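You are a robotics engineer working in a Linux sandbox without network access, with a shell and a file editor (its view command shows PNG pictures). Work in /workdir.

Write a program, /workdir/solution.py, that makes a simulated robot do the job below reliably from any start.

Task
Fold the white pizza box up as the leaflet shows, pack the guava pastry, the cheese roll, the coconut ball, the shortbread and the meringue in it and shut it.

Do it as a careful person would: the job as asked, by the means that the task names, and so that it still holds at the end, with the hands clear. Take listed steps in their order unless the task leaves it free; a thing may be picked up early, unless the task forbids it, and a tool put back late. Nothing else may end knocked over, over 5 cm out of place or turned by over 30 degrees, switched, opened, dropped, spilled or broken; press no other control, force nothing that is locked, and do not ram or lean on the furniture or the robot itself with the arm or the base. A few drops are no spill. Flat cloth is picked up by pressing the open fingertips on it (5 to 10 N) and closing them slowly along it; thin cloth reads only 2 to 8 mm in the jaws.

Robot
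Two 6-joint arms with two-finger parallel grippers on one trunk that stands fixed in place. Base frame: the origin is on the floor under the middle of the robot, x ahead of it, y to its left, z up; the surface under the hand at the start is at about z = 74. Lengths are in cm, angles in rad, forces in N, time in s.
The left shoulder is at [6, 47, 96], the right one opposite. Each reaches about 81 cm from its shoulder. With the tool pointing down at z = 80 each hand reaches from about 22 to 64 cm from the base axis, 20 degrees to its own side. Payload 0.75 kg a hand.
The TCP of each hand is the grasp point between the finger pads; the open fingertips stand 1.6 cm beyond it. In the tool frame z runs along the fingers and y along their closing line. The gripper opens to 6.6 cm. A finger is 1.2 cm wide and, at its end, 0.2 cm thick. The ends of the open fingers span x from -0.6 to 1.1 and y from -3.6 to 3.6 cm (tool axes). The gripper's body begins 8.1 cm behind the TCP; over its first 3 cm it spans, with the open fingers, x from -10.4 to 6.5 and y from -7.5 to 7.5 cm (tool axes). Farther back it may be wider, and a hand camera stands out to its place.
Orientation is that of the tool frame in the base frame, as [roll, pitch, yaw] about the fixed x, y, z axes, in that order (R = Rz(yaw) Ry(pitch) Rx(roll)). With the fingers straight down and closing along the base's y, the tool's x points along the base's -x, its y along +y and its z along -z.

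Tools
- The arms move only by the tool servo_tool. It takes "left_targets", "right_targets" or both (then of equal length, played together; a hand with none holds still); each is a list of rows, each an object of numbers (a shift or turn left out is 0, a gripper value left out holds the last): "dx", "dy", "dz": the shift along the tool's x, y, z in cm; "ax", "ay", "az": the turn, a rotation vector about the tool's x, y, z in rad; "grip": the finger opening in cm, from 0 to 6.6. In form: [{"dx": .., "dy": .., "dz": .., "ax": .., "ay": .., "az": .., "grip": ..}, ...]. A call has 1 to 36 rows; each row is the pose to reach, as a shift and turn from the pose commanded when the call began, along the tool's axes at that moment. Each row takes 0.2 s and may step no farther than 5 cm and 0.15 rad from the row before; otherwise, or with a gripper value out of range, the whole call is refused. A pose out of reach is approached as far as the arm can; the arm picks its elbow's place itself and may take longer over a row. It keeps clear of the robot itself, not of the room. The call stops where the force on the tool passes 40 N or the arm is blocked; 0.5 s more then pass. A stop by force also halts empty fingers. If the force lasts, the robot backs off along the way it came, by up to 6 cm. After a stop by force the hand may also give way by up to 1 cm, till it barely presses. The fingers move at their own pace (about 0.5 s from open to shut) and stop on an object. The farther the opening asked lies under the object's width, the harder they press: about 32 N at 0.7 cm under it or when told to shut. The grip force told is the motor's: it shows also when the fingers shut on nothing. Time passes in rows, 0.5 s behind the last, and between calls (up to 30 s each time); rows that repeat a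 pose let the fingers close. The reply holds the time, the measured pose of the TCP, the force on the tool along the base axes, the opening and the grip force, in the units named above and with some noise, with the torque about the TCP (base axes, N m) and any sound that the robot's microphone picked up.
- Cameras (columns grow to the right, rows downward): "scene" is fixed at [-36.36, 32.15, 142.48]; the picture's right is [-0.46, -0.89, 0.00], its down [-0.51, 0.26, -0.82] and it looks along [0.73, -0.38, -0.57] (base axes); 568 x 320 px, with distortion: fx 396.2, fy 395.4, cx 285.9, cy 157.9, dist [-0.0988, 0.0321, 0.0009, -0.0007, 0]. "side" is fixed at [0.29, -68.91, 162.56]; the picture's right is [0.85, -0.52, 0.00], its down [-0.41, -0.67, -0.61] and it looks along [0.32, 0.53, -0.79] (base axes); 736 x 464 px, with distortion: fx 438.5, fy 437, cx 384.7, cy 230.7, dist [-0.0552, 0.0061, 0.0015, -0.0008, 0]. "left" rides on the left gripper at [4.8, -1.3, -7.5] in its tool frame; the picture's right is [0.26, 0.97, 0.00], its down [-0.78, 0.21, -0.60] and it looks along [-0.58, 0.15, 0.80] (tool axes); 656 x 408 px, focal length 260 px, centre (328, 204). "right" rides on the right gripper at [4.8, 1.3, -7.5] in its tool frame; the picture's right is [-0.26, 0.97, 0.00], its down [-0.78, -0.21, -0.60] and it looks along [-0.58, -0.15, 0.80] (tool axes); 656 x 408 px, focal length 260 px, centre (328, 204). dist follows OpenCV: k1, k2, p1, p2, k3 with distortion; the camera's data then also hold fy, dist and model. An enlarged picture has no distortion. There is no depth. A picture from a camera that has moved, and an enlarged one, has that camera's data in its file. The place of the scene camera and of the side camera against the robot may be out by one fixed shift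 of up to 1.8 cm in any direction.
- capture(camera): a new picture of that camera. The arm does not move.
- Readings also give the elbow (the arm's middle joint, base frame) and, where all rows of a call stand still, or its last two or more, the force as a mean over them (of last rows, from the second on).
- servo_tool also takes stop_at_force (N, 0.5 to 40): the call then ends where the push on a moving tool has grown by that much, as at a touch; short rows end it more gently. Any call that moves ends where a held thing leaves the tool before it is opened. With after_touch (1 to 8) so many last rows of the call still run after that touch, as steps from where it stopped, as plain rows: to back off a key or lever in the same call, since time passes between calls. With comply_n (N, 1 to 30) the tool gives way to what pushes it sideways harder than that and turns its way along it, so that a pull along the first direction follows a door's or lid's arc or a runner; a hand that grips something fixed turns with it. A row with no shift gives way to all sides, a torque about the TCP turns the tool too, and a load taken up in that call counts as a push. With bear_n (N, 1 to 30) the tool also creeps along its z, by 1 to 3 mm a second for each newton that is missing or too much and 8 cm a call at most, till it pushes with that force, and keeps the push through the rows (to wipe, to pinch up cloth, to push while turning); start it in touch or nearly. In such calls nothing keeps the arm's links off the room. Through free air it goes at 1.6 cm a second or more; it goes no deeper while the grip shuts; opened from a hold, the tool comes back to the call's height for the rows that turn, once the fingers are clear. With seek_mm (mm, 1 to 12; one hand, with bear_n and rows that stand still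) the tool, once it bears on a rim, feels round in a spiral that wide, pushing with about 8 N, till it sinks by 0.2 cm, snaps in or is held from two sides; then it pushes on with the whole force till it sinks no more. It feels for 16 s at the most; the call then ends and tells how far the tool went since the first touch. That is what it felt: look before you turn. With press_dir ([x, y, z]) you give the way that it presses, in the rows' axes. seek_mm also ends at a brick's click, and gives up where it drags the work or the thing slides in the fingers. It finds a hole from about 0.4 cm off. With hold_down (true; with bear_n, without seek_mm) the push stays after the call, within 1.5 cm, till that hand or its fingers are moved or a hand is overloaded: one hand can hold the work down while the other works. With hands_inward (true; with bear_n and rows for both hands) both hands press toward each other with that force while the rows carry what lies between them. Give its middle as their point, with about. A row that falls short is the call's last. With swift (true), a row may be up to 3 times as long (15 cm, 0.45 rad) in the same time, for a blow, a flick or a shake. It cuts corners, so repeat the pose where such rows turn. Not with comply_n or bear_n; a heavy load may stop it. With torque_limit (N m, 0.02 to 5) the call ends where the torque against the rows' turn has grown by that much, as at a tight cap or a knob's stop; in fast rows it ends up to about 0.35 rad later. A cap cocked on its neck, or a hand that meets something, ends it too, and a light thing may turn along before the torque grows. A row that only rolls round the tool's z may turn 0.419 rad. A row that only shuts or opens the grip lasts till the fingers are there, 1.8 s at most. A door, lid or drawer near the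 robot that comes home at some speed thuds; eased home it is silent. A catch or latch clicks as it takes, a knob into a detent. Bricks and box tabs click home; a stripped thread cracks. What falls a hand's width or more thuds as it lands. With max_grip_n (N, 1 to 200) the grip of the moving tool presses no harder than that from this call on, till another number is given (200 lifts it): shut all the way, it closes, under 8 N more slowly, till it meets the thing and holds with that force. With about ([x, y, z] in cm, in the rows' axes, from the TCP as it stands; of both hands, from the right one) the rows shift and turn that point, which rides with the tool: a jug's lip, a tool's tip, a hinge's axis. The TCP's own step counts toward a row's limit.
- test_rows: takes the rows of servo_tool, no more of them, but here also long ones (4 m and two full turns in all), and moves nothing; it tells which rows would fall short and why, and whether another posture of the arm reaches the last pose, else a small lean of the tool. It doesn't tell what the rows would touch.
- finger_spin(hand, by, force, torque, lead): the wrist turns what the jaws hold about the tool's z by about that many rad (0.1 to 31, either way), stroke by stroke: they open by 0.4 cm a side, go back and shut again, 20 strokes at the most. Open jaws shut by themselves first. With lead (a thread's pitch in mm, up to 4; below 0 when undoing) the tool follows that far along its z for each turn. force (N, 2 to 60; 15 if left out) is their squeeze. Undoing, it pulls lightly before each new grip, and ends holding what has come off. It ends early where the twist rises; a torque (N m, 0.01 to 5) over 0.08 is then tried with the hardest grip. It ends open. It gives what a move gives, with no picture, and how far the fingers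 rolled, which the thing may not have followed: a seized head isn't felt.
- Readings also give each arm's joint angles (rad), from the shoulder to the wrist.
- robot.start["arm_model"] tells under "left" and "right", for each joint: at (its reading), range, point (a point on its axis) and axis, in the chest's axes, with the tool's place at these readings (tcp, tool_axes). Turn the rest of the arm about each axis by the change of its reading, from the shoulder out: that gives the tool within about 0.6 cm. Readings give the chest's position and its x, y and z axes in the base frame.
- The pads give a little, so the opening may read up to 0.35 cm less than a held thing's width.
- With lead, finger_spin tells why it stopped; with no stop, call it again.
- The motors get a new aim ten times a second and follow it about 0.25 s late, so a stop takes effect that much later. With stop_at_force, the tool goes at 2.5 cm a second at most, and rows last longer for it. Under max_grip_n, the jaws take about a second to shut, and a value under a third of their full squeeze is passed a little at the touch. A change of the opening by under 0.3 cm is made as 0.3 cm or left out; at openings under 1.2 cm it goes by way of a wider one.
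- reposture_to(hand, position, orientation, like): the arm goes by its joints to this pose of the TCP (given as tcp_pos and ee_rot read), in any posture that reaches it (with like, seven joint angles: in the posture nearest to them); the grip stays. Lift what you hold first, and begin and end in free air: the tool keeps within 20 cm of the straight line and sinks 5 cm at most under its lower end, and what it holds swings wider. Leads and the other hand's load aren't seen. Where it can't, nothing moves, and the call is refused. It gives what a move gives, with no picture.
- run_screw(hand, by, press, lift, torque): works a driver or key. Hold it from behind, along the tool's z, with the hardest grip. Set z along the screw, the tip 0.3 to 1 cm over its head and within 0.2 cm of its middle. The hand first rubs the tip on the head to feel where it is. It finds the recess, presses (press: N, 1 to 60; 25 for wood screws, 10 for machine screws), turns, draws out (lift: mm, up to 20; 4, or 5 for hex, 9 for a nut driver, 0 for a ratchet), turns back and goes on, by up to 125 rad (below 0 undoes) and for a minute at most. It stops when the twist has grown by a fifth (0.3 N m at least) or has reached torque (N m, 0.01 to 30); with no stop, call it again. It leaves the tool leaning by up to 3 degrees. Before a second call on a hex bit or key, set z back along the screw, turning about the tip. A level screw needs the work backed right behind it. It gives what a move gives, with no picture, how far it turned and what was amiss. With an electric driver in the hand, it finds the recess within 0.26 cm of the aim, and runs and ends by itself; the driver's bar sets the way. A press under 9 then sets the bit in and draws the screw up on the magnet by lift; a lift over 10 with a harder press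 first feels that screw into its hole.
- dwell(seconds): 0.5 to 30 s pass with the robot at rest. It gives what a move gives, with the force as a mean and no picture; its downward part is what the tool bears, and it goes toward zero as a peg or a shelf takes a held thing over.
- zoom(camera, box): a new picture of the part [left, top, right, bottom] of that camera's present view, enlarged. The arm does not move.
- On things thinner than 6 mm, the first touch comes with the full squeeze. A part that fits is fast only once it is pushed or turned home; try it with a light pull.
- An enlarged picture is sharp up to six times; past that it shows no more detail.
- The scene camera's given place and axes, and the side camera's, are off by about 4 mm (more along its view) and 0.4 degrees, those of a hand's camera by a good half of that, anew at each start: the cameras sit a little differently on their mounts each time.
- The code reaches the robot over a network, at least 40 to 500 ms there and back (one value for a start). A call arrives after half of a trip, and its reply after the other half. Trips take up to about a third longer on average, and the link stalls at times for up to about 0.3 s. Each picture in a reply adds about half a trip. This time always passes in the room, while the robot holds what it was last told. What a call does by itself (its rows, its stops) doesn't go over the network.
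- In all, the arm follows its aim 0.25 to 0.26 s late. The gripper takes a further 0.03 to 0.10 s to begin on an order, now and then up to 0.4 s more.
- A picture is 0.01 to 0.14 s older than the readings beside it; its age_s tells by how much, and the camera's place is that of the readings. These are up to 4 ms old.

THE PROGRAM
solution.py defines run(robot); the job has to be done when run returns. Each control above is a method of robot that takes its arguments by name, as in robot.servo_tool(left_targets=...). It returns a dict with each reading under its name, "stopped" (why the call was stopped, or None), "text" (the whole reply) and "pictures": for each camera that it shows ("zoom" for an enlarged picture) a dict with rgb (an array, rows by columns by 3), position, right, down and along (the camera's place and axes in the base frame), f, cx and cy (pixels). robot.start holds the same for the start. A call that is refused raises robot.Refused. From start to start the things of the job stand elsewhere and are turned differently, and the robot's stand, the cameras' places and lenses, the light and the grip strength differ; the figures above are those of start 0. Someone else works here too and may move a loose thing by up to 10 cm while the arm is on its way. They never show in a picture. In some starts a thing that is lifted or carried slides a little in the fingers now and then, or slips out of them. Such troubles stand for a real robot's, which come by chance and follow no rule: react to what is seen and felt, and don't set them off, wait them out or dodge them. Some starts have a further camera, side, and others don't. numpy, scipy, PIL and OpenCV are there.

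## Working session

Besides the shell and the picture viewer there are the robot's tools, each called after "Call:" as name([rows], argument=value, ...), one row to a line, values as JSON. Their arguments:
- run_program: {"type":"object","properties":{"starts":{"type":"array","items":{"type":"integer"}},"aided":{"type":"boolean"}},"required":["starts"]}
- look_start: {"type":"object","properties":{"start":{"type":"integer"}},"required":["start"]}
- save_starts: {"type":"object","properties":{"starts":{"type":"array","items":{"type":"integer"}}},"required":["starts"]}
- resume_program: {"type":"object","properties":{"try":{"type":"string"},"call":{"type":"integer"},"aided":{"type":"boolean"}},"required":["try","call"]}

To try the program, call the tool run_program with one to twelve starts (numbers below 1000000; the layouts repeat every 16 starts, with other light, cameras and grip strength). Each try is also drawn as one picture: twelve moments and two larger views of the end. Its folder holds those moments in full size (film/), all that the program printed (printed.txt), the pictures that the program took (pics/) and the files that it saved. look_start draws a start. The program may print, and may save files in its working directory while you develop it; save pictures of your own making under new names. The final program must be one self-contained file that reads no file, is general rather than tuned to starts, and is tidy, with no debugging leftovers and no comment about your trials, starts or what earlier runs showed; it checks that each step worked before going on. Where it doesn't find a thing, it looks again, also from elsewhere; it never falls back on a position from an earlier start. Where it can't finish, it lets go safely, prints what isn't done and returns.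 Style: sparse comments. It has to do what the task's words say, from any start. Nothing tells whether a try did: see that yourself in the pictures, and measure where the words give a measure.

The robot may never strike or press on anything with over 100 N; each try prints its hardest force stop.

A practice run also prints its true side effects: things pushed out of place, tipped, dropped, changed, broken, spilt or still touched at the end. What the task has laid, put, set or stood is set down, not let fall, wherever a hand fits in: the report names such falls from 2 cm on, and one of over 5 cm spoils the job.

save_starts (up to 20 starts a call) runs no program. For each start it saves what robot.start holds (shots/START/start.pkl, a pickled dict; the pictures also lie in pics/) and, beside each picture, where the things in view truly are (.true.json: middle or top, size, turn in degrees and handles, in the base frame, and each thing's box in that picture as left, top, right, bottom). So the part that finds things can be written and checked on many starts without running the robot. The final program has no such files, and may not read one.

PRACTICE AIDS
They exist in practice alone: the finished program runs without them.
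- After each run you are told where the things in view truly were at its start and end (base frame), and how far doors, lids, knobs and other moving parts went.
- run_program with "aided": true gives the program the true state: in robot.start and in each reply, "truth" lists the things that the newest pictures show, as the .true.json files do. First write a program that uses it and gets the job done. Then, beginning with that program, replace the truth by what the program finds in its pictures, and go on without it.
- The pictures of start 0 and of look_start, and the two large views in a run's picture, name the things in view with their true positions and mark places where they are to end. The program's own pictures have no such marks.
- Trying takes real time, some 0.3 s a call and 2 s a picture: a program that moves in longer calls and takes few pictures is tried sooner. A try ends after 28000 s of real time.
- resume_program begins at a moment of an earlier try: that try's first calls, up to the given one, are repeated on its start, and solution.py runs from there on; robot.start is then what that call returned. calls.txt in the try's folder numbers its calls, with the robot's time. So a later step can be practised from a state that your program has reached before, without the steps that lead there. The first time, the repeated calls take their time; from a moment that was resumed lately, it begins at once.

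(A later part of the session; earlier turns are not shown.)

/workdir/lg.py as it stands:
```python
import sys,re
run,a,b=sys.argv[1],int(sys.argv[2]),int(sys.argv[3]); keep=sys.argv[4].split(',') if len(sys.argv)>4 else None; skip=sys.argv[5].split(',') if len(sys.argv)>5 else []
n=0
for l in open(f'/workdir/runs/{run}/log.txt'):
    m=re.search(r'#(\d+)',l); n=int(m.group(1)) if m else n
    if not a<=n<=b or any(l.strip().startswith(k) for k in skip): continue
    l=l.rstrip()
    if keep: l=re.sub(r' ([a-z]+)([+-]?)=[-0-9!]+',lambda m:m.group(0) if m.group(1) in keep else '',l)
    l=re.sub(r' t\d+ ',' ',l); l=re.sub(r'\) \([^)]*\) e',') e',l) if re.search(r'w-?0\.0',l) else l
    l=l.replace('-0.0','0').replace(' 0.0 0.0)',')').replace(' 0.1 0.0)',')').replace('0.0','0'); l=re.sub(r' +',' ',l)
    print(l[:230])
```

```bash
cd /workdir && python3 lg.py 063_start109 335 400 back,lid,flap,bear,side | cut -c1-220; echo; python3 lg.py 063_start96 325 360 back,lid,flap,bear,side | cut -c1-220; cat dev/tracing.py; cat exp/relook.py
```

```text
tilt #335 r (0 -31.5 0.4) (0 -34.5 3.3) e(0 0.1 -0.1) F(4 -8 20) w4.16/7 box(38.4 -35.2 -5.0) flap=57 bear+=64 bear-=62 side+=89
up #336 r (0 -31.5 10.4) (0 -38.1 10.4) e(0 0.1 0.1) F(-1 1 -4) w6.60/0 box(38.5 -34.6 -5.0) flap=27 bear+=64 bear-=62 side+=89
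 ok r #338 n64 s0.98 u1 at(38.7 -34.0 -4.2) off(0.2 0.6 0.8) flap=26
close #339 r (-1.7 -30.2 0.3) (-1.7 -36.3 0.2) e(-0.2 -0.2 0) F(3 -8 11) w6.08/8 box(38.5 -34.6 -5.0) flap=28 bear-=62 bear+=64 side-=89
tilt #340 r (-1.6 -30.1 0.4) (-1.7 -32.4 2.5) e(-0.1 0.4 -0.5) F(-1 -3 19) w3.13/0 box(38.5 -34.6 -5.0) flap=114 bear-=62 bear+=64 side-=89
up #341 r (-1.5 -30.2 10.2) (-1.5 -36.6 10.2) e(0 0.1 -0.1) F(-1 1 -4) w6.37/0 box(38.5 -34.5 -5.0) flap=57 bear-=62 bear+=64 side-=89
 ok r #345 n592 s0.93 u2 at(38.6 -34.1 -4.1) off(0.1 0.4 0.9) flap=59 bear-=63
sweep 3.6 137 #346 r (0.2 -29.1 0.3) (0.2 -30.6 2.1) e(0.2 0.1 -0.2) F(-1 -4 17) w2.34/0 box(38.5 -34.4 -5.0) flap=139 bear+=64 bear-=62 side+=89
up #347 r (0.1 -29.3 10.2) (0.1 -35.9 10.2) e(0.1 0 -0.1) F(-1 1 -4) w6.60/0 box(38.4 -34.1 -5.0) flap=74 bear+=64 bear-=62 side+=89
 ok r #351 n563 s0.93 u5 at(38.5 -33.7 -3.8) off(0.1 0.4 1.2) flap=76
 ok r #353 n95 s0.90 u1 at(38.6 -33.6 -3.8) off(0.2 0.5 1.2)
ear #354 r (4.8 -7.6 0.2) (8.8 -5.5 0.6) e(0.2 -0.6 -0.1) F(-5 -2 23) w4.52/0 box(38.6 -34.9 -4.0) bear+=172 side+=89 bear-=62 side-=89
 ok r #357 n129 s0.91 u0 at(39.1 -33.9 -3.6) off(0.1 0.4 1.4) bear+=92
 ok r #359 n218 s0.91 u3 at(39.1 -33.7 -3.9) off(0.1 0.6 1.1) bear-=62
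ear #360 r (-5.1 -7.8 0.2) (-7.5 -9.9 0.6) e(0) F(1 0 6) w3.22/0 box(38.4 -35.0 -5.0) bear-=112 side-=89 bear+=90 side+=89 stopped in row 14 (right hand): the force on the tool passed its limit at 40 N (the readings are 
 ok r #363 n243 s0.88 u3 at(39.7 -33.3 -3.1) off(-0.1 0.6 0.9) bear-=63
 ok r #365 n226 s0.91 u0 at(39.8 -33.4 -3.2) off(0 0.5 0.8)
ear #366 r (-5.3 -7.9 0.2) (-7.7 -10 0.6) e(0) F(-0 -0 7) w3.19/0 box(39.0 -34.8 -4.0) bear-=114 side-=89 bear+=90 stopped in row 14 (right hand): the force on the tool passed its limit at 40 N (the readings are from aft
 ok r #369 n242 s0.91 u2 at(40.4 -33.2 -3.3) off(-0.1 0.6 0.7) bear-=64
DONE creasing the wings and the flap #369 r (-4.6 -6.9 6.5) (-9.5 -11.2 7.4) e(0.1) F(0 -1 -4) w6.60/0 box(40.5 -33.8 -4.0) bear-=64 side-=89 bear+=90
 ok r #371 n65 s0.98 u0 at(40.6 -33.2 -3.5) off(0.1 0.6 0.5)
dragged #373 r (3.1 2.7 6.3) (3.0 -3.9 6.4) e(0.1 -0.6 -0.5) F(1 -1 -4) w6.60/0 box(32.5 -10.8 -2.0) side+=89 bear+=90 side-=89
 NO r #374 n59 s0.54 u1 at(32.3 -9.6 -0.7) off(-0.2 1.2 1.3)
 ok r #374 n56 s0.95 u1 at(32.3 -10.2 -0.8) off(-0.2 0.6 1.2)
 ok r #376 n88 s0.96 u0 at(32.3 -10.3 -0.9) off(-0.2 0.5 1.1) flap=74
anchor (-90, 12, 90) #379 l (-4.5 -1.1 0.3) e(0.5 -0.1 -0.1) F(6 -12 21) w00/25 box(32.5 -10.8 -2.0) side-=89 flap=73 bear-=64
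pinched #380 r (5.2 -32.7 1.5) (5.2 -32.9 1.5) e(0.2 0 -0.1) F(2 -0 3) w0.18/33 box(32.5 -10.8 -2.0) flap=90 side-=89 bear-=64
lifted #381 r (5.0 -8.5 22.7) (5.0 -8.7 22.8) e(0 -0.4 -1.5) F(-9 -18 -18) w0.18/33 box(32.4 -10.8 -2.0 1.3 7.0) flap=30 side-=88 bear-=65 back=10
raised #384 r (5.1 -21.5 15.0) (5.1 -26.2 19.6) e(0.1 0.3 0.1) F(-0 -1 -2) w6.59/0 box(32.2 -10.8 -3.0) side-=89 flap=72 lid=34
 ok r #387 n316 s0.96 u3 at(32.1 -10.3 -2.4) off(-0.1 0.5 0.6) back=15!-0 lid=10!34 flap=81!72 bear-=62
DONE raising the lid #387 r (-2.1 -2.7 26.6) (-1.9 -9.3 26.7) e(-0.4 0 -0.3) F(5 6 2) w6.59/0 box(32.2 -10.8 -3.0) bear-=64 bear+=90 side-=89 lid=34 flap=72
 ok l #390 n354 s0.81 u1 at(32.0 -10.3 -2.2) off(-0.2 0.5 0.8) lid=12 flap=80!72
 spot l #392 sho (33.1 18.7 0) m0.12 e(-0.1 -0.1) | gua (46.9 13.6 18) m08 e(0.2 -0.1) | che (43.6 21.7 108) m07 e(-0.1 0.1) | mer (29.9 9.3 0) m0.19 e(0 0)
 spot l #394 gua (46.7 13.8 18) m06 e(0 0) | coc (38.1 11.5 0) m04 e(-0.2 0)
plan cheese roll ('left', 0) 378 -2 [25.8 -6.6] #394 r (-3.6 -38.0 28.2) (3.0 -37.7 28.2) e(0.2 -0.2 0.2) F(-1 1 -1) w6.59/0 box(32.2 -10.8 -3.0) flap=72 lid=34
 spot l #396 che (43.6 21.8 111) m09 e(-0.1 0.2) | gua (46.9 13.7 18) m08 e(0.2 -0.1)
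 spot l #398 che (43.6 21.8 111) m08 e(-0.1 0.2)

 ok r #325 n119 s0.85 u1 at(41.4 -25.3 -5.0) off(-0.6 -0.5 0)
ear #326 r (4.8 -7.8 0.2) (8.6 -5.8 0.5) e(0.1 -0.9 -0.1) F(-11 -6 23) w4.32/0 box(41.8 -25.7 -4.0) bear+=172 side+=89 bear-=64
 ok r #329 n114 s0.86 u0 at(41.7 -25.6 -4.7) off(-0.6 -0.5 0.3) bear+=93
 ok r #331 n219 s0.87 u3 at(41.6 -25.5 -4.8) off(-0.7 -0.4 0.2)
ear #332 r (-4.4 -7.5 0.2) (-8.2 -5.3 0.6) e(0.3 -0.5 -0.1) F(7 0 8) w4.42/0 box(42.4 -25.9 -5.0) bear-=172 side-=89 bear+=92
 ok r #335 n219 s0.84 u1 at(41.5 -25.6 -5.6) off(-0.6 -0.3 -0.6) bear-=88!91
DONE creasing the wings and the flap #335 r (-4.2 -6.9 7.4) (-7.9 -12.4 8.0) e(0.2 0.1 0.1) F(2 2 -4) w6.59/0 box(42.1 -25.3 -5.0) bear-=91 side-=89 bear+=91
 ok r #337 n139 s0.89 u0 at(41.6 -25.7 -5.5) off(-0.5 -0.4 -0.5) bear-=88!91
carried box #340 r (7.7 -3.3 7.1) (14.3 -3.3 7.0) e(-0.1 -0.3 -0.8) F(-1 -0 -4) w6.59/0 box(32.7 -9.6 0) side+=90 bear+=91 bear-=91
 ok r #341 n132 s0.88 u0 at(32.3 -9.9 -0.4) off(-0.4 -0.3 -0.4) bear-=88!91
 ok r #343 n86 s0.89 u0 at(32.3 -10 -0.3) off(-0.4 -0.4 -0.3) flap=74!70
anchor (-90, 12, 90) #346 l (-4.6 -0.7 0.4) e(0.4 0.3 -0.1) F(-2 8 23) w00/24 box(32.7 -9.6 0) side-=89 bear-=91 flap=70
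pinched #347 r (5.2 -32.7 1.8) (5.2 -32.9 1.8) e(0) F(-4 2 0) w0.19/33 box(32.7 -9.7 0) flap=89 side-=89 bear-=91 stopped in row 8 (left hand): the force on the tool passed its limit at 40 N (the readings are from after 
lifted #348 r (5.2 -8.7 24.2) (5.2 -8.8 24.3) e(0.2 -0.5 0) F(-7 -15 -4) w0.18/33 box(32.7 -7.0 1.0) flap=50 bear-=91 side-=89 back=73 lid=11
raised #351 r (4.6 -22.0 15.0) (4.6 -26.8 19.5) e(-0.4 -0.3 0.1) F(0 -1 -3) w6.59/0 box(32.1 -9.2 1.0) side-=89 flap=71
 ok r #354 n316 s0.95 u6 at(31.7 -9.3 0.1) off(-0.4 -0.1 -0.9) back=22!25 lid=4!-0 flap=72 bear+=91 bear-=87!91
DONE raising the lid #354 r (-1.8 -3.4 27.2) (-1.8 -10 27.2) e(-0.3 0 0.2) F(5 6 2) w6.59/0 box(32.1 -9.2 1.0) bear-=91 bear+=91 back=25 side-=89
 ok l #357 n406 s0.94 u3 at(31.7 -9.6 0.4) off(-0.4 -0.4 -0.6) lid=2 bear-=87!91
 spot l #359 coc (39.4 22.8 0) m03 e(0.7 -0.3) | gua (42.1 31.2 78) m06 e(0.8 -0.2)
from dbg import *
import dbg
def traced(cls):
    class T(cls):
        def note(s,tag,side='right'): dbg._state(s,tag,side); s.keep()
        def note_seen(s,side,seen):
            T={t['name']:t for t in s.reply.get('truth',[])}; b=tbox(s.reply.get('truth',[])); o=s.x[BOX][:2]-b[0][:2] if b else getattr(s,'o',np.zeros(2)); s.o=o
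            log(f'   spot {side[0]} #{s.robot.n}',' | '.join(f'{n[:3]}{"*"*(n in s.packed)} ({p[0]:.1f} {p[1]:.1f} {np.degrees(p[2]):.0f}) m{p[3]:.2f}'+(' e(%.1f %.1f)'%tuple(p[:2]-o-T[n]['centre'][:2]) if n in T else '') for n,p in seen.items()))
        def keep(s):
            if isinstance(s.robot,Counted):
                d={k:v for k,v in s.__dict__.items() if k not in('robot','seen','reply','shots')}
                pickle.dump((s.robot.n,d),open(f'ck_{s.robot.n}.pkl','wb'))
        def best_fit(s,views,guesses,*a,**k):
            view=views[-1]; side=view.side; x0=s.x.copy(); P0=s.P.copy(); ok=super().best_fit(views,guesses,*a,**k); f=s.seen[1]; tr=s.reply.get('truth',[]); b=tbox(tr); tf=tfolds(tr)
            if f:
                fo=dict(zip(FOLDS,f['x'][FOLD])); e=f['x'][BOX]-b[0] if b else np.zeros(3)
                log(f'   {"ok" if ok else "NO"} {side[0]} #{s.robot.n} n{f["count"]} s{f["share"]:.2f} u{f["surprise"]:.0f} at({f["x"][BOX][0]:.1f} {f["x"][BOX][1]:.1f} {np.degrees(f["x"][BOX][2]):.1f}) off({e[0]:.1f} {e[1]:.1f} {np.degrees(e[2]):.1f})',' '.join(f'{k}={v:.0f}'+(f'!{tf[k]:.0f}' if k in tf and abs(tf[k]-v)>3 else '') for k,v in fo.items() if abs(v-x0[FOLD][FOLDS.index(k)])>1.5 or f['before'][FOLD,FOLD][FOLDS.index(k)].max()>20 or abs(tf.get(k,v)-v)>3))
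            else: log('   NO fit')
            pickle.dump(dict(side=side,rgb=cv2.imencode('.jpg',view.rgb,[cv2.IMWRITE_JPEG_QUALITY,97])[1],K=view.K,x=x0,P=P0,q=view.q,w=s.arms[side].opening,truth=tr,guesses=guesses[:40],fixed=set(s.fixed),load=s.load,more=[(cv2.imencode('.jpg',v.rgb,[cv2.IMWRITE_JPEG_QUALITY,97])[1],v.q) for v in views[:-1]],args=(a,k)),open(f'look_{s.robot.n}.pkl','wb'))
            return ok
    return T
def guard(f):
    import traceback; t=time.time(); log('begin',time.strftime('%T'))
    try: f()
    except (Exception,Timeout): log(traceback.format_exc()[-900:])
    log('end',time.strftime('%T'),round(time.time()-t),'cpu',round(time.process_time()))
import sys; sys.path[:0]=['/workdir/dev']
import dbg,util,time,pickle,glob,re
from tracing import *
from job import *
dbg.LOG=sys.stdout
class R:
    def __init__(s,st): s.start=st; s.n=0
CK={}
def load(run,n,cls=Job):
    L=pickle.load(open(f'/workdir/runs/{run}/look_{n}.pkl','rb'))
    g=cls.__new__(cls); g.__dict__.update(pickle.load(open(sorted(glob.glob(f'/workdir/runs/{run}/ck_*.pkl'))[0],'rb'))[1]); g.robot=R(None); g.robot.n=n; L['x'],L['P']=shrink(L['x'],L['P']); L['guesses']=[shrink(*k) for k in L['guesses']]; g.store(L['x'],L['P']); a=g.arms[L['side']]; a.q=L['q']; a.opening=L['w']; g.reply={'truth':L['truth']}
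    g.fixed=set(L['fixed']); g.load=L['load']
    K=L['K']; v=View(dict(rgb=cv2.imdecode(L['rgb'],1),f=K[0,0],cx=K[0,2]+.5,cy=K[1,2]+.5,right=[1,0,0],down=[0,1,0],along=[0,0,1],position=[0,0,0]))
    return g,g.label(L['side'],v),L
def tile(ims,c=2,k=1.1):
    ims=[cv2.resize(i,(int(656*k),int(408*k)),interpolation=cv2.INTER_AREA) for i in ims]
    while len(ims)%c: ims.append(ims[0]*0)
    cv2.imwrite('/workdir/v.png',np.vstack([np.hstack(ims[i:i+c]) for i in range(0,len(ims),c)])[...,::-1])
if __name__=='__main__':
    import os; os.chdir('/tmp'); ims=[]
    for a in sys.argv[1:]:
        run,n=a.split('@'); g,v,L=load(run if '_' in run else '051_start'+run,int(n),traced(Job)); t=time.time()
        g.best_fit(L['side'],v,L['guesses']); print(round(time.time()-t,1),g.seen[1]['missing'])
        ims+=[v.rgb,draw(v,g.seen[1]['pose'],g.seen[1]['folds'],2)]
    tile(ims)
def load2(run,n,cls=Job):
    """the look n, from the state at the checkpoint before it"""
    g,v,L=load(run,n,cls)
    k=max(int(re.search(r'ck_(\d+)',f)[1]) for f in glob.glob(f'/workdir/runs/{run}/ck_*.pkl') if int(re.search(r'ck_(\d+)',f)[1])<n)
    d=pickle.load(open(f'/workdir/runs/{run}/ck_{k}.pkl','rb'))[1]; g.store(d['x'],d['P'])
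    for key in ('packed','loose'): setattr(g,key,d[key])
    return g,g.label(L['side'],v),L
def painted(v,f,i=-1):
    c=Canvas(v).add(f['poses'][i],f['folds']); lab=c.label; b=np.zeros(lab.shape,bool); b[:-1,:-1]=(lab[:-1,:-1]!=lab[1:,:-1])|(lab[:-1,:-1]!=lab[:-1,1:])
    im=v.rgb.copy(); lack=v.evidence.lack; im.reshape(-1,3)[v.evidence.spots]=(255,255,0); im[b&(v.evidence.shown>0.3)]=(0,255,0); im[b&(lack>0.5)]=(255,0,0); return im
```

```bash
cd /workdir && for r in runs/063_*; do echo $r; grep -E "^ear " $r/log.txt | awk 'NR>4' | grep -E "ear[+-]=(1[0-9][0-9])" | sed -E 's/ t[0-9]+//; s/ (side|wing|flap|top|inner|front)[+-]?=[-0-9]+//g' | grep -E "\(-?[45]\.[0-9] -[678]" | cut -c1-170; done; sed -n 1,124p dev/arm.py
```

```text
runs/063_start100
ear       #326 r (4.6 -7.9 0.1) (8.6 -5.7 0.5) e(-0.0 -0.9 -0.2) F(-7 -3 23) w4.58/0 box(41.7 -25.6 -1.0 0.0 0.0) bear+=172 fear+=90 bear-=61
ear       #332 r (-4.6 -7.6 0.2) (-8.4 -5.4 0.5) e(0.1 -0.6 -0.2) F(7 -1 9) w4.37/0 box(42.3 -25.9 -5.0 0.0 0.0) bear-=172 bear+=90 fear-=90
runs/063_start101
ear       #354 r (4.9 -7.8 0.2) (8.7 -5.8 0.5) e(0.3 -0.9 -0.2) F(-10 -5 24) w4.30/0 box(39.6 -25.6 -3.0 0.0 0.0) bear+=172 fear+=90 bear-=64
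ear       #360 r (-4.4 -7.6 0.2) (-8.2 -5.5 0.6) e(0.3 -0.6 -0.1) F(7 -0 9) w4.43/0 box(40.2 -25.7 -6.0 0.0 0.0) bear-=172 bear+=91 fear-=90
runs/063_start102
ear       #309 r (4.6 -7.6 0.3) (8.6 -5.5 0.6) e(0.0 -0.6 -0.1) F(-7 -3 21) w4.60/0 box(41.9 -26.4 -1.0 0.0 0.0) bear+=171 fear+=90 bear-=62
ear       #315 r (-4.5 -7.5 0.3) (-8.4 -5.3 0.6) e(0.2 -0.5 -0.0) F(6 -0 10) w4.46/0 box(42.3 -26.7 -3.0 0.0 0.0) bear-=172 fear-=90 bear+=90
runs/063_start103
ear       #302 r (4.4 -7.5 0.2) (8.4 -5.3 0.5) e(-0.2 -0.5 -0.2) F(-7 -3 23) w4.59/1 box(41.4 -26.6 -1.0 0.0 0.0) bear+=171 fear+=90 bear-=62
ear       #308 r (-4.5 -7.3 0.2) (-8.3 -5.2 0.5) e(0.2 -0.3 -0.1) F(7 -0 12) w4.41/0 box(41.8 -26.8 -3.0 0.0 0.0) bear-=172 bear+=90 fear-=90
runs/063_start108
ear       #315 r (4.7 -7.6 0.4) (8.6 -5.6 0.7) e(0.1 -0.7 0.0) F(-8 -3 23) w4.36/0 box(42.0 -27.9 0.0 0.0 0.0) bear+=172 fear+=90 bear-=66
ear       #321 r (-4.6 -7.4 0.4) (-8.5 -5.2 0.7) e(0.1 -0.4 0.1) F(6 -2 13) w4.49/0 box(42.2 -28.3 -1.0 0.0 0.0) bear-=172 fear-=90 bear+=92
runs/063_start109
ear       #354 r (4.8 -7.6 0.2) (8.8 -5.5 0.6) e(0.2 -0.6 -0.1) F(-5 -2 23) w4.52/0 box(38.6 -34.9 -4.0 0.0 0.0) bear+=172 fear+=90 bear-=62
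ear       #360 r (-5.1 -7.8 0.2) (-7.5 -9.9 0.6) e(0.0 0.0 0.0) F(1 0 6) w3.22/0 box(38.4 -35.0 -5.0 0.0 0.0) bear-=112 bear+=90 fear-=90 stopped in row 14 (right hand): 
ear       #366 r (-5.3 -7.9 0.2) (-7.7 -10.0 0.6) e(0.0 0.0 0.0) F(-0 -0 7) w3.19/0 box(39.0 -34.8 -4.0 0.0 0.0) bear-=114 bear+=90 fear-=90 stopped in row 14 (right hand
runs/063_start110
ear       #332 r (4.8 -7.6 0.2) (8.7 -5.6 0.5) e(0.2 -0.7 -0.1) F(-7 -3 24) w4.44/0 box(38.9 -26.9 -7.0 0.0 0.0) bear+=172 fear+=90 bear-=62
ear       #338 r (-4.4 -7.5 0.2) (-8.2 -5.4 0.6) e(0.3 -0.6 -0.1) F(7 -1 9) w4.36/0 box(39.3 -27.0 -10.0 0.0 0.0) bear-=172 bear+=90 fear-=90
runs/063_start111
ear       #484 r (4.8 -7.5 0.4) (8.7 -5.5 0.7) e(0.2 -0.6 0.1) F(-7 -3 22) w4.37/0 box(40.3 -28.0 -5.0 0.0 0.0) bear+=172 fear+=90 bear-=61
ear       #490 r (-4.5 -7.3 0.4) (-8.4 -5.2 0.7) e(0.1 -0.3 0.1) F(3 -1 12) w4.48/0 box(40.4 -28.7 -6.0 0.0 0.0) bear-=172 fear-=90 bear+=90
runs/063_start96
ear       #326 r (4.8 -7.8 0.2) (8.6 -5.8 0.5) e(0.1 -0.9 -0.1) F(-11 -6 23) w4.32/0 box(41.8 -25.7 -4.0 0.0 0.0) bear+=172 fear+=90 bear-=64
ear       #332 r (-4.4 -7.5 0.2) (-8.2 -5.3 0.6) e(0.3 -0.5 -0.1) F(7 0 8) w4.42/0 box(42.4 -25.9 -5.0 0.0 0.0) bear-=172 bear+=92 fear-=90
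runs/063_start97
ear       #346 r (4.7 -7.5 0.2) (8.7 -5.4 0.5) e(0.1 -0.6 -0.2) F(-6 -1 22) w4.55/0 box(39.3 -26.6 -4.0 0.0 0.0) bear+=171 fear+=90 bear-=61
ear       #352 r (-4.5 -7.3 0.2) (-8.3 -5.2 0.6) e(0.2 -0.4 -0.1) F(5 -0 12) w4.29/0 box(39.7 -27.1 -5.0 0.0 0.0) bear-=172 bear+=90 fear-=90
runs/063_start98
ear       #388 r (4.4 -7.4 0.1) (8.4 -5.2 0.5) e(-0.1 -0.4 -0.2) F(-8 -5 20) w4.56/1 box(39.5 -27.4 -7.0 0.0 0.0) bear+=168 fear+=90 bear-=61
ear       #394 r (-4.4 -7.4 0.2) (-8.3 -5.3 0.6) e(0.2 -0.5 -0.1) F(5 -1 8) w4.38/0 box(40.0 -27.4 -9.0 0.0 0.0) bear-=172 bear+=88 fear-=90
runs/063_start99
ear       #364 r (4.7 -7.7 0.1) (8.7 -5.5 0.5) e(0.1 -0.7 -0.2) F(-4 -2 21) w4.61/0 box(40.5 -22.7 -5.0 0.0 0.0) bear+=171 fear+=90 bear-=63
ear       #370 r (-4.4 -7.6 0.2) (-8.1 -5.5 0.6) e(0.3 -0.6 -0.1) F(7 0 9) w4.30/0 box(41.4 -22.9 -9.0 0.0 0.0) bear-=172 bear+=90 fear-=90
from model import *

TABLE = 74.0
TIP = np.array([0.3, 0.0, 1.6])
DOWN = np.diag([-1.0, 1.0, -1.0])
JOINTS = [0, 1, 3, 4, 5, 6]
STIFFNESS = 100 * np.array([74.0, 230, 222, 47, 170, 10])
MOUNT = {'left': frame(rv([-0.543, -0.418, 1.264]), [4.76, -1.258, -7.504]),
         'right': frame(rv([-0.448, -0.582, 1.760]), [4.775, 1.262, -7.464])}


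def inv(T):
    return frame(T[:3, :3].T, -T[:3, :3].T @ T[:3, 3])


def gap(A, B):
    """Shift and turn that take pose A to pose B, in the outer frame's axes."""
    return np.r_[B[:3, 3] - A[:3, 3], rvec(B[:3, :3] @ A[:3, :3].T)]


def nudge(T, d):
    return frame(rv(d[3:]) @ T[:3, :3], T[:3, 3] + d[:3])


class Arm:
    """Kinematics of one arm. Poses are those of the point between the fingertips."""

    def __init__(self, side, start):
        m = start['arm_model'][side]
        chest = frame(np.array(start['chest axes']).T, start['chest position'])
        self.side = side
        self.at = np.array(m['at'])[JOINTS]
        self.range = np.array(m['range'])[JOINTS]
        self.point = apply(chest, np.array(m['point'])[JOINTS])
        self.axis = np.array(m['axis'])[JOINTS] @ chest[:3, :3].T
        self.axis /= np.linalg.norm(self.axis, axis=1)[:, None]
        self.cross = [np.cross(np.eye(3), a) for a in self.axis]
        self.home = chest @ frame(Rot.from_matrix(np.array(m['tool_axes']).T).as_matrix(), m['tcp'])
        self.cal = np.zeros(15)
        self.band = np.radians([0.2, 0.55, 0.5, 0.25, 0.2, 0.35])
        self.bias = np.zeros(6)
        self.doubt = np.tile(np.diag(np.radians([0.4, 0.15]) ** 2), (6, 1, 1))
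        self.read(start)
        self.settle()
        self.grip = self.opening

    def settle(self):
        """Take the reading as the command, as the robot does after a stop."""
        self.aim, self.sent = self.q.copy(), self.chain(self.q)[0]
        self.way, self.push, self.led = np.zeros(6), np.zeros(6), np.zeros(6)
        self.doubt[:, 0, 0] += np.radians(0.4) ** 2

    def lead(self, q, push):
        """How far the joints' commands must lie ahead for a force and torque at the tips."""
        if not push.any():
            return np.zeros(6)
        T, J, _ = self.chain(q)
        return J.T @ np.r_[push[:3], push[3:] + np.cross(T[:3, :3] @ TIP, push[:3])] / STIFFNESS

    def chain(self, q):
        R, p = np.eye(3), np.zeros(3)
        axes, points = np.zeros((6, 3)), np.zeros((6, 3))
        for i, a in enumerate(q - self.at):
            axes[i], points[i] = R @ self.axis[i], R @ self.point[i] + p
            K = self.cross[i]
            R = R @ (np.eye(3) + np.sin(a) * K + (1 - np.cos(a)) * K @ K)
            p = points[i] - R @ self.point[i]
        T = frame(R, p) @ self.home
        return T, np.vstack([np.cross(axes, T[:3, 3] - points).T, axes.T]), points

    def invert(self, T, q, steps=12):
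        for _ in range(steps):
            now, J, _ = self.chain(q)
            e = gap(now, T) * [1, 1, 1, 20, 20, 20]
            if e @ e < 1e-5:
                break
            J = J * np.array([1, 1, 1, 20, 20, 20])[:, None]
            step = np.linalg.solve(J.T @ J + 0.05 * np.eye(6), J.T @ e)
            q = q + step / max(1.0, abs(step).max() / 0.4)
        return q, np.linalg.norm(e)

    def read(self, reply):
        s = self.side
        T = frame(Rot.from_euler('xyz', reply[s + '_ee_rot']).as_matrix(), reply[s + '_tcp_pos'])
        joints = np.array(reply[s + '_joint angles'])[JOINTS]
        self.q = (joints + self.invert(T, joints)[0]) / 2
        self.opening = reply[s + '_opening']
        self.force = np.array(reply[s + '_wrist_force'])

    def tool(self, q, cal=None):
        cal = self.cal if cal is None else cal
        return frame(p=cal[12:]) @ self.chain(q + cal[:6])[0]

    def camera(self, cal, q):
        return self.tool(q, cal) @ nudge(MOUNT[self.side], np.r_[cal[6:9], cal[9:12]])

    def pose(self, q=None):
        return self.tool(self.q if q is None else q) @ frame(p=TIP)

    def solve(self, T, q, steps=12):
        q, miss = self.invert(frame(p=-self.cal[12:]) @ T @ frame(p=-TIP), q + self.cal[:6], steps)
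        return q - self.cal[:6], miss

    def allows(self, q):
        return bool((q > self.range[:, 0] + 0.04).all() and (q < self.range[:, 1] - 0.04).all() and q[2] > 0.36 and q[4] > 0.17)

    def slack(self, T):
        """About how far the wrist would lie within the arm's length."""
        return 61.5 - np.linalg.norm(T[:3, 3] - 21.6 * T[:3, 2] - self.point[1])

    def spans(self, T):
        return self.slack(T) > 0

    def posture(self, T):
        """Joint angles for a pose with the elbow up and the wrist not flipped, or None."""
        if not self.spans(T):
            return None
        wrist = T[:3, 3] - 21.6 * T[:3, 2] - self.point[1]
        swing = np.arctan2(wrist[1], wrist[0]) * np.sign(self.axis[0][2])
        q = np.array([swing, 0.3, 1.3, 0.0, 1.5, 0.0])
        q[5] = rvec(self.pose(q)[:3, :3].T @ T[:3, :3])[2]
        q, miss = self.solve(T, q, 40)
        q[5] = (q[5] + np.pi) % (2 * np.pi) - np.pi
        return q if miss < 0.1 and self.allows(q) else None
```

```bash
cd /workdir && for r in runs/063_*; do echo $r; grep -B1 -E "^seen " $r/log.txt | grep -E "^   (ok|NO)" | cut -c1-150 | sed -E 's/ (wing|bear|fear)[+-]=[-0-9!]+//g'; done; python3 lg.py 063_start96 443 600 back,lid,flap over,wings,lowered,behind,tucked | cut -c1-140
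```

```text
runs/063_start100
   ok r #468 n275 s0.90 u0 at(31.7 -12.5 -0.2) off(-0.8 -0.6 -1.2) back=86 lid=95 flap=88
runs/063_start101
   ok r #514 n243 s0.89 u0 at(32.0 -13.9 -0.1) off(0.3 -0.2 -0.1) back=86 lid=95 flap=88
runs/063_start102
   ok r #559 n255 s0.89 u0 at(33.1 -15.5 0.7) off(0.4 -0.2 -0.3) top=85!90 inner=95!89 back=86 lid=95 flap=88
runs/063_start103
   ok r #437 n253 s0.91 u0 at(32.0 -10.0 -0.2) off(-0.4 0.0 -0.2) back=85 lid=96 flap=88
runs/063_start108
   ok r #453 n210 s0.91 u0 at(31.7 -9.7 0.2) off(-0.7 0.3 0.2) top=85!91 inner=95!88 back=87 lid=95 flap=88
runs/063_start109
runs/063_start110
   ok r #512 n224 s0.92 u4 at(31.8 -15.1 0.2) off(1.0 -0.6 0.2) back=94!88 lid=87!94 flap=54!86
runs/063_start111
   ok r #622 n247 s0.88 u0 at(31.4 -10.5 3.9) off(-0.6 1.1 1.9) top=85!91 inner=95!88 back=86 lid=95 flap=88
runs/063_start96
   ok r #469 n201 s0.70 u0 at(31.6 -10.3 0.3) off(-0.3 -2.7 -0.7) top=85!95 back=88!48 lid=103!36 flap=-4!71
   ok r #493 n192 s0.73 u1 at(31.9 -10.1 -0.4) off(-0.4 -2.7 -0.4) top=85!95 back=89!49 lid=101!36 flap=80!60
   ok r #499 n319 s0.70 u1 at(32.2 -9.2 0.3) off(-0.3 -1.8 -0.7) top=85!95 back=39 lid=36 flap=70
   ok r #521 n311 s0.74 u7 at(32.0 -7.6 -0.1) off(-0.3 -1.7 -1.1) top=85!95 back=51 lid=53!48 flap=51!55
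   ok r #537 n435 s0.91 u5 at(32.2 -5.7 -0.2) off(-0.4 -0.2 -0.2) top=85!95 back=54 lid=46 flap=55
   ok r #584 n166 s0.87 u7 at(32.4 -6.9 -0.7) off(-0.3 -1.6 -0.7) top=85!95 inner=95!84 back=102!89 lid=79!94 flap=80
runs/063_start97
   ok r #482 n249 s0.92 u0 at(31.9 -9.6 -0.2) off(-0.1 0.0 -0.2) back=86 lid=94 flap=88
runs/063_start98
   ok r #530 n249 s0.92 u4 at(32.0 -9.7 3.6) off(0.3 -0.6 0.6) top=85!95 inner=95!84 back=95!88 lid=86!94 flap=52!85
runs/063_start99
   ok r #502 n246 s0.91 u0 at(31.9 -9.6 -4.2) off(0.1 -0.5 -1.2) top=85!92 inner=95!87 back=85 lid=95 flap=88
 ok r #443 n265 s0.69 u1 at(31.7 -9.6 0.3) off(-0.4 -0.4 -0.7) back=-3!25
 spot r #443 coc* (37.1 -12.9 0) m06 e(0.1 -0.1) | gua* (26.1 -12.4 75) m05 e(0.1 0.1) | mer* (37.0 -6.9 0) m09 e(0 -0.1)
DONE packing the pastries #443 r (-5.0 -1.6 18.0) (0.4 -5.3 18.1) e(-0.1 -0.2 -0.7) F(-4 -6 -2) w6.59/0 box(32.1 -9.2 1.0) back=25
 ok r #445 n311 s0.87 u0 at(31.8 -9.6 0.3) off(-0.3 -0.4 -0.7) back=1!25 lid=35!-1 flap=63
 ok l #447 n461 s0.82 u8 at(31.8 -9.9 0.4) off(-0.3 -0.7 -0.6) lid=30
anchor (-90, 43, 90) #449 l (-0.3 8.9 5.3) e(0.2 -0.2 0) F(3 -5 15) w00/0 box(32.1 -9.0 1.0)
 ok r #469 n201 s0.70 u0 at(31.6 -10.3 0.3) off(-0.3 -2.7 -0.7) back=88!48 lid=103!36 flap=-4!71
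seen #469 r (-5.7 3.3 26.5) (-5.7 -3.2 26.6) e(0.1 -0.3 -0.4) F(-4 -7 -3) w6.59/0 box(31.9 -7.6 1.0) flap=71 lid=36 back=48
 NO l #471 n170 s0.39 u4 at(31.7 -9.2 0.7) off(-0.2 -1.6 -0.3) lid=80!36 flap=-4!71
 NO l #471 n168 s0.39 u4 at(31.7 -9.2 0.7) off(-0.2 -1.6 -0.3) lid=80!36 flap=-4!71
 NO l #471 n45 s0.39 u3 at(41.1 -48.8 18.1) off(9.2 -41.2 17.1) lid=104!36 flap=-4!71
anchor (-90, 43, 90) #473 l (-1.3 9.2 4.3) e(-0.8 0.1 -1.1) F(1 1 14) w00/6 box(32.3 -7.7 0) flap=71
 ok r #493 n192 s0.73 u1 at(31.9 -10.1 -0.4) off(-0.4 -2.7 -0.4) back=89!49 lid=101!36 flap=80!60
seen #493 r (-6.4 2.8 26.3) (-6.4 -3.8 26.3) e(-0.1 -0.3 -0.7) F(-4 -7 -3) w6.59/0 box(32.3 -7.4 0) flap=60 lid=36 back=49
pressed #495 r (-0.2 -0.1 3.7) e(-0.2 -0.7 -1.4) F(1 1 1) w00/25 box(32.5 -7.4 1.0) back=34
shut #497 r (0.1 -4.4 25.6) (0.2 -10.1 22.3) e(0.1 0.1 0.5) F(-0 -0 -4) w6.59/0 box(32.5 -7.4 1.0) flap=71 lid=33 back=34
 ok r #499 n319 s0.70 u1 at(32.2 -9.2 0.3) off(-0.3 -1.8 -0.7) back=39 lid=36 flap=70
seen #499 r (-6.5 2.4 26.9) (-6.5 -4.2 27.0) e(-0.2 0 0) F(-4 -6 -3) w6.59/0 box(32.5 -7.4 1.0) flap=71 lid=33
 ok l #501 n455 s0.82 u17 at(32.6 -8.1 0.3) off(0.1 -0.7 -0.7) back=34 lid=34
anchor (-90, 43, 90) #503 l (-0.6 9.0 5.6) e(-0.1 -0.1 0.2) F(-1 1 19) w00/8 box(32.5 -7.4 1.0) flap=71
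pressed #516 r (0.2 -5.3 5.2) (0.1 -11.0 4.0) e(0.6 0 0.1) F(0 -0 15) w5.78/2 box(32.4 -6.3 0) back=87 flap=43 lid=88
shut #518 r (-0.5 -13.2 23.6) (-0.5 -19.5 22.1) e(-0.1 -0.2 0.3) F(-0 1 -4) w6.53/0 box(32.3 -5.9 1.0) flap=55 lid=48
 ok r #521 n311 s0.74 u7 at(32.0 -7.6 -0.1) off(-0.3 -1.7 -1.1) back=51 lid=53!48 flap=51!55
seen #521 r (-5.1 2.5 26.6) (-5.0 -4.1 26.6) e(0.3 -0.2 -0.4) F(-3 -8 -4) w6.53/0 box(32.3 -5.9 1.0) flap=55 lid=48 back=51
 ok l #523 n431 s0.81 u6 at(31.9 -6.6 0.2) off(-0.4 -0.7 -0.8) lid=52!48
anchor (-90, 43, 90) #525 l (-1.0 8.9 5.1) e(-0.5 -0.2 -0.3) F(0 1 19) w00/12 box(32.6 -5.5 0) flap=55
 ok r #537 n435 s0.91 u5 at(32.2 -5.7 -0.2) off(-0.4 -0.2 -0.2) back=54 lid=46 flap=55
seen #537 r (-6.5 2.1 26.8) (-6.5 -4.5 26.8) e(-0.3 -0.3 -0.2) F(-3 -7 -4) w6.59/0 box(32.6 -5.5 0) flap=56 lid=48
TROUBLE shutting the lid: Unfinished('the lid does not stay shut') #537 r (-6.5 2.1 26.8) (-6.5 -4.5 26.8) e(-0.3 -0.3 -0.2) F(-3 -7 -4) w6.
 NO r #541 n121 s0.43 u1 at(62.0 -21.8 -3.1) off(29.4 -16.3 -3.1)
 NO r #543 n121 s0.38 u3 at(59.3 -8.1 -1.5) off(26.7 -2.6 -1.5)
 NO r #545 n24 s0.72 u3 at(31.2 -3.1 14.9) off(-1.4 2.4 14.9)
 NO r #547 n33 s0.41 u3 at(27.7 -6.8 31.7) off(-4.9 -1.3 31.7)
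 NO r #549 n176 s0.44 u2 at(57.8 -13.7 37.3) off(25.2 -8.2 37.3)
TROUBLE shutting the lid: Unfinished('the box is not to be seen') #549 r (-6.3 -5.9 28.8) (-6.2 -12.5 28.8) e(-0.1 0.1 -0.2) F(-3 -6 -3) w6.
 NO r #553 n126 s0.43 u1 at(61.9 -21.8 -3.1) off(29.3 -16.3 -3.1)
 NO r #555 n74 s0.41 u1 at(60.3 -7.6 -23.2) off(27.7 -2.1 -23.2) back=97!52 lid=101!48
 NO r #557 n32 s0.78 u1 at(29.6 -6.6 10.4) off(-3.0 -1.1 10.4)
 NO r #559 n35 s0.44 u2 at(28.0 -6.7 27.4) off(-4.6 -1.2 27.4)
 ok r #561 n312 s0.84 u3 at(32.0 -6.1 -0.5) off(-0.6 -0.6 -0.5)
 ok r #563 n164 s0.94 u1 at(32.3 -5.8 -0.3) off(-0.3 -0.3 -0.3) back=53
 ok l #565 n475 s0.82 u4 at(32.6 -6.2 0) off(0 -0.7 0)
anchor (-90, 43, 90) #567 l (-1.2 8.8 5.2) e(-0.7 -0.3 -0.2) F(-0 1 19) w00/0 box(32.8 -5.1 0) flap=56 lid=48
pressed #579 r (-0.1 -4.2 4.7) (-0.2 -10 3.6) e(0.3 -0.4 -0.3) F(-4 -6 14) w5.90/1 box(32.7 -5.3 0) back=88 lid=94 flap=85
shut #581 r (-0.6 -11.6 22.9) (-0.7 -17.9 21.5) e(-0.3 -0.1 -0.3) F(0 -0 -4) w6.48/0 box(32.7 -5.3 0) flap=86 lid=94
 ok r #584 n166 s0.87 u7 at(32.4 -6.9 -0.7) off(-0.3 -1.6 -0.7) back=102!89 lid=79!94 flap=80
seen #584 r (-6.1 3.8 26.9) (-6.0 -2.7 26.9) e(-0.3 -0.1 -0.1) F(-3 -9 -4) w6.48/0 box(32.7 -5.3 0) lid=94 back=89
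DONE shutting the lid #584 r (-6.1 3.8 26.9) (-6.0 -2.7 26.9) e(-0.3 -0.1 -0.1) F(-3 -9 -4) w6.48/0 box(32.7 -5.3 0) lid=94 back=89
LEFT []
end 22:41:50 3070 cpu 108
```

```bash
cd /workdir && cat solution.py | head -70; ls runs | tail -8; head -40 runs/068_*/log.txt | cut -c1-200 | head -60
```

```text
import sys; sys.path[:0]=['/workdir/dev','/workdir/exp']
from tracing import *
from job import *
def test(g):
    rng=np.random.default_rng(int(abs(g.robot.start['right_wrist_force'][0]*1000+g.robot.start['right_tcp_pos'][1]*77777))+1)
    g.survey()
    if g.look_at('left', g.x[BOX][:2]+[0,12], distance=25): g.glance([g.shot('left')], drift=0.05)
    g.find_pastries()
    for name,n in (('cheese roll',32),('guava pastry',14)):
        for lean in (25,31,37,43,18):
            side,picks=next(((s,p) for s in ('left','right') for p in [g.picks(s,name,lean,g.reliefs(name))] if p),(None,None))
            if picks: break
        g.use(side); arm=g.arms[side]; width=PASTRIES[name][0]
        T=g.close_in(side,name,lean,min(picks,key=picks.get),True)
        if T is None: continue
        log(name,side,lean,min(picks,key=picks.get))
        g.reach_down(side, T @ frame(p=[0, 0, -3.5]), T, min(WIDE,width+1.8))
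        for tag,target,G in (('A',width-0.5,1),('B',0,1)):
            out=[]
            for k in range(n//2):
                W=width+0.9+rng.uniform(0,0.3)
                g.move(side,[(T,W)],max_grip_n=200); w0=arm.opening
                g.move(side,[(T,target)]*6,max_grip_n=G); out.append('%.2f>%.2f/%.1f'%(w0,arm.opening,g.reply[side+'_grip_force']))
            log(' ',tag,' '.join(out))
        g.move(side,[(T,width+1.5)]*2+[(raised(T,8),width+1.5)],max_grip_n=200)
def run(robot):
    T=traced(Job); T.note=lambda *a:None; T.note_seen=lambda *a:None
    g=T(Counted(robot))
    guard(lambda: test(g))
064_start98
065_start102
066_start102
067_start102
068_start102
068_start86
068_start98
068_start99
==> runs/068_start102/log.txt <==
begin 23:21:02
   ok r #3 n283 s0.98 u0 at(39.6 -26.4 6.0) off(-0.0 0.4 4.0) 
   ok r #5 n227 s1.00 u3 at(39.7 -26.9 2.7) off(0.1 -0.1 0.7) 
   ok r #7 n270 s1.00 u2 at(39.9 -26.8 2.5) off(0.3 0.0 0.5) 
   ok r #9 n120 s1.00 u1 at(39.9 -26.8 2.5) off(0.3 0.0 0.5) 
   ok r #11 n423 s0.97 u1 at(39.9 -26.9 2.4) off(0.3 -0.1 0.4) 
   ok r #13 n127 s1.00 u3 at(39.9 -26.8 2.5) off(0.3 -0.0 0.5) 
   ok l #16 n283 s0.97 u2 at(39.8 -26.6 2.9) off(0.2 0.2 0.9) 
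cheese roll left 25 369.0
  A 3.91>2.65/1.4 3.93>2.69/1.4 3.98>2.71/1.3 3.82>2.48/3.5 3.89>2.65/1.7 4.05>2.53/2.9 4.14>2.53/3.0 4.03>2.74/1.1 3.93>2.69/0.5 3.77>2.42/4.1 4.03>2.76/1.3 3.96>2.46/2.6 4.07>2.42/3.7 4.12>2.51/2.3 
  B 4.07>2.46/2.7 4.07>2.46/3.1 4.07>2.48/2.9 3.98>2.69/1.2 4.00>2.74/0.9 4.14>2.51/2.4 4.12>2.51/3.0 4.00>2.74/0.6 4.03>2.76/0.7 3.96>2.69/1.2 4.07>2.48/2.5 3.89>2.62/1.7 4.03>2.76/0.9 4.05>2.42/3.4 
Traceback (most recent call last):
  File "/workdir/dev/tracing.py", line 24, in guard
    try: f()
         ~^^
  File "solution.py", line 29, in <lambda>
    guard(lambda: test(g))
                  ~~~~^^^
  File "solution.py", line 13, in test
    g.use(side); arm=g.arms[side]; width=PASTRIES[name][0]
    ~~~~~^^^^^^
  File "/workdir/dev/hands.py", line 106, in use
    other = OTHER[side]
            ~~~~~^^^^^^
KeyError: None

end 23:27:53 412 cpu 6

==> runs/068_start86/log.txt <==
begin 23:21:03
   ok r #3 n286 s0.98 u0 at(39.6 -26.4 5.9) off(0.0 0.4 3.9) 
   ok r #5 n230 s1.00 u2 at(39.6 -26.8 3.0) off(0.0 -0.0 1.0) 
   ok r #7 n271 s1.00 u4 at(39.9 -26.8 2.7) off(0.3 0.0 0.7) 
   ok r #9 n119 s1.00 u2 at(40.0 -26.8 2.6) off(0.4 -0.0 0.6) 
   ok r #11 n423 s0.98 u4 at(40.0 -26.9 2.4) off(0.4 -0.1 0.4) 
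   ok r #13 n128 s1.00 u1 at(40.0 -26.9 2.4) off(0.4 -0.1 0.4) 
   ok l #16 n285 s0.96 u2 at(39.8 -26.6 2.8) off(0.2 0.2 0.8) 
cheese roll left 25 366.0
  A 3.81>2.50/3.6 4.10>2.50/3.2 3.81>2.50/3.0 4.10>2.46/3.3 3.97>2.69/1.1 3.90>2.72/0.5 4.13>2.53/2.7 4.03>2.75/0.9 3.94>2.69/0.6 3.97>2.72/0.8 4.00>2.75/1.0 3.84>2.53/2.0 3.84>2.53/2.5 3.81>2.50/2.5 
  B 3.94>2.66/1.4 3.87>2.62/1.6 3.84>2.53/2.9 4.13>2.50/2.8 3.90>2.66/1.5 3.84>2.62/1.8 4.13>2.53/3.1 4.13>2.50/2.7 4.00>2.75/0.8 4.03>2.75/0.1 4.06>2.69/0.6 3.81>2.50/2.8 4.00>2.72/0.9 4.03>2.75/1.4 
guava pastry left 43 293.0
  A 5.89>4.13/0.2 5.82>4.32/0.2 5.82>4.32/0.0 6.02>4.22/0.0 6.02>4.22/0.0 5.92>4.32/0.1 5.92>4.32/0.2
  B 5.73>0.03/0.0 5.73>0.00/1.3 5.92>0.00/18.2 5.82>0.03/0.0 6.02>0.00/2.0 5.82>0.03/0.1 5.98>0.00/0.1
end 23:30:40 578 cpu 6

==> runs/068_start98/log.txt <==
begin 23:21:12
   ok r #3 n286 s0.99 u1 at(33.6 -19.9 8.9) off(-0.3 0.4 1.9) 
   ok r #5 n219 s1.00 u1 at(33.9 -19.9 7.2) off(-0.0 0.4 0.2) 
   ok r #7 n264 s1.00 u1 at(34.0 -19.8 7.1) off(0.1 0.5 0.1) 
   ok r #9 n103 s0.85 u2 at(34.1 -19.9 6.9) off(0.2 0.4 -0.1) 
   ok r #11 n359 s0.94 u5 at(34.2 -20.0 6.8) off(0.3 0.3 -0.2) 
   ok r #13 n70 s0.88 u1 at(34.3 -20.0 6.8) off(0.4 0.3 -0.2) 
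   ok l #16 n267 s0.92 u1 at(34.3 -20.0 6.7) off(0.4 0.3 -0.3) 
cheese roll left 25 342.0
  A 3.90>2.64/1.3 3.84>2.52/2.5 4.11>2.67/1.4 4.08>2.40/3.9 4.02>2.73/0.7 4.02>2.76/0.4 3.87>2.61/1.7 4.02>2.76/0.9 3.96>2.70/1.0 3.90>2.64/1.6 3.84>2.52/2.8 4.11>2.43/0.7 3.84>2.37/1.0 4.08>2.49/0.0 
  B 4.05>2.19/2.2 3.90>2.34/0.8 4.02>2.19/2.0 4.11>2.25/0.9 3.84>2.28/0.7 3.87>2.31/0.9 3.81>2.25/1.5 3.84>2.28/1.3 3.87>2.31/0.7 3.90>2.10/2.7 4.11>2.25/1.0 3.96>2.07/3.9 3.87>2.28/1.1 4.08>2.25/1.5 
guava pastry left 25 252.0
  A 5.88>4.59/0.7 6.00>4.71/1.1 5.94>4.65/0.5 5.88>4.59/0.5 6.00>4.35/1.5 5.85>4.59/0.7 5.88>4.29/2.0
```

```bash
cd /workdir && grep -E "^  [AB]|^guava|^cheese" runs/068_start98/log.txt runs/068_start99/log.txt | cut -d: -f2- | tail -9 | cut -c1-230; for r in runs/063_*; do grep -E -A1 "^plan|^taken" $r/log.txt | grep -E "^plan|^taken" | sed -E 's/^plan ([a-z]+) .*\(.(left|right)., ([0-9]+).*/\1 \2 \3/; s/^taken.* w([0-9.]+\/[0-9]+).*/\1;/' | tr '\n' ' '; echo; done; head -20 dev/pastry.py
```

```text
guava pastry left 25 252.0
  A 5.88>4.59/0.7 6.00>4.71/1.1 5.94>4.65/0.5 5.88>4.59/0.5 6.00>4.35/1.5 5.85>4.59/0.7 5.88>4.29/2.0
  B 6.00>4.26/2.1 5.85>4.59/0.9 6.00>4.26/2.4 5.97>4.23/2.9 5.82>4.56/0.5 5.94>4.23/2.2 5.91>4.38/1.8
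cheese roll left 25 228.0
  A 3.81>2.48/2.6 3.95>2.50/3.4 4.10>2.69/1.2 3.98>2.70/0.8 3.90>2.66/1.4 3.97>2.69/1.1 3.98>2.72/0.5 4.13>2.53/3.0 4.13>2.67/0.6 3.87>2.64/1.7 3.84>2.53/2.2 3.82>2.53/2.0 3.82>2.53/2.7 4.02>2.74/1.1 4.03>2.77/0.3 3.97>2.70/0.6
  B 3.90>2.66/2.4 3.86>2.54/1.8 3.94>2.67/1.3 3.97>2.70/0.6 3.81>2.51/2.5 3.90>2.74/0.8 4.03>2.75/1.1 3.86>2.62/1.8 3.94>2.67/1.3 3.87>2.62/1.2 3.94>2.67/1.0 3.87>2.64/1.5 3.94>2.69/1.6 4.08>2.30/4.4 3.87>2.59/1.5 3.90>2.62/0.4
guava pastry left 25 138.0
  A 5.90>4.26/2.9 5.95>4.26/2.3 5.95>4.26/2.5 5.74>4.42/1.3 5.81>4.56/1.0 5.76>4.42/1.4 5.82>4.56/0.7
  B 5.95>3.97/1.7 5.89>3.94/1.4 5.97>4.34/1.5 6.03>4.46/1.1 5.95>4.34/1.7 5.94>4.30/1.3 5.79>4.51/0.6
cheese left 0 2.48/3; shortbread left 10 5.11/4; guava left 31 4.19/3; meringue right 25 3.96/5; coconut left 25 3.70/4; 
cheese left 10 2.48/3; shortbread right 10 guava left 10 4.16/3; meringue right 18 3.99/4; coconut left 25 shortbread right 25 5.12/4; coconut right 18 3.71/4; 
cheese left 25 2.28/0; guava left 43 guava left 43 4.16/3; coconut left 18 3.75/2; cheese left 25 2.16/1; shortbread left 25 5.08/4; cheese left 43 meringue right 10 3.98/4; cheese left 18 2.07/2; cheese right 10 2.19/1; cheese right 10 2.21/1; cheese right 10 2.23/0; cheese right 10 2.07/2; cheese right 10 2.07/2; 
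meringue left 25 3.99/4; cheese left 0 2.36/4; shortbread left 10 5.10/4; guava left 25 4.01/4; coconut left 10 3.70/5; 
meringue left 10 4.05/3; cheese left 0 2.38/4; shortbread left 25 5.10/4; guava left 18 4.29/2; coconut left 18 3.70/4; 
cheese left 0 2.35/5; shortbread left 10 5.10/4; guava left 31 4.22/3; meringue right 10 4.00/4; coconut right 25 3.71/4; 
guava right 31 4.51/2; cheese left 43 guava right 25 cheese left 37 2.51/3; guava right 31 4.18/3; coconut right 18 coconut left 31 coconut left 31 3.72/4; shortbread right 37 meringue right 10 4.05/2; shortbread right 43 5.08/5; 
cheese left 0 2.52/2; shortbread left 10 5.07/5; guava left 31 4.33/2; meringue left 25 4.07/2; coconut left 31 3.59/4; 
cheese left 0 2.50/3; shortbread left 10 5.02/4; guava left 25 4.22/3; meringue left 18 4.06/4; coconut left 37 3.50/4; 
guava left 31 4.29/2; cheese left 25 2.54/2; shortbread left 0 5.12/2; meringue left 18 4.06/3; coconut left 25 3.66/2; 
cheese left 0 2.34/5; guava left 10 4.14/3; shortbread left 25 5.07/4; meringue right 18 3.96/5; coconut left 10 3.72/2; 
cheese left 0 2.58/2; shortbread left 0 5.07/4; guava left 18 4.19/3; meringue left 18 3.98/4; coconut left 18 3.74/2; 
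from scene import *

FOOT = 0.4
# name: (width, length, corner radius, (height, inset) of its outlines, colour)
PASTRIES = {'guava pastry': (4.8, 4.8, 0.5, ((0, 0.05), (1.0, 0), (1.7, 0.5), (2.1, 1.3)), 'golden'),
            'cheese roll': (2.9, 6.7, 1.2, ((0, 0.5), (0.5, 0.1), (1.0, 0), (1.7, 0.3), (2.2, 1.1)), 'golden'),
            'coconut ball': (3.8, 3.8, 1.9, ((0, 0.6), (0.6, 0.1), (1.2, 0), (1.9, 0.2), (2.5, 0.7), (2.9, 1.5)), 'golden'),
            'shortbread': (5.2, 5.2, 2.6, ((0, 0.05), (1.1, 0.05), (1.5, 0.3)), 'golden'),
            'meringue': (4.2, 4.2, 2.1, ((0, 0.3), (0.6, 0.05), (1.4, 0.5), (3.0, 2.0)), 'pink')}
COMPASS = np.array([(np.cos(a), np.sin(a)) for a in (np.arange(24) + 0.5) * np.pi / 12])


def pastry_points(name, place):
    width, length, radius, outlines, _ = PASTRIES[name]
    half, rings = np.array([width, length]) / 2, []
    for z, inset in outlines:
        r = max(radius - inset, 0)
        rings.append(np.c_[np.sign(COMPASS) * (half - inset - r) + r * COMPASS, np.full(len(COMPASS), z)])
    return apply(frame(rv(UP * place[2]), (*place[:2], TABLE + FOOT)), np.vstack(rings))
```

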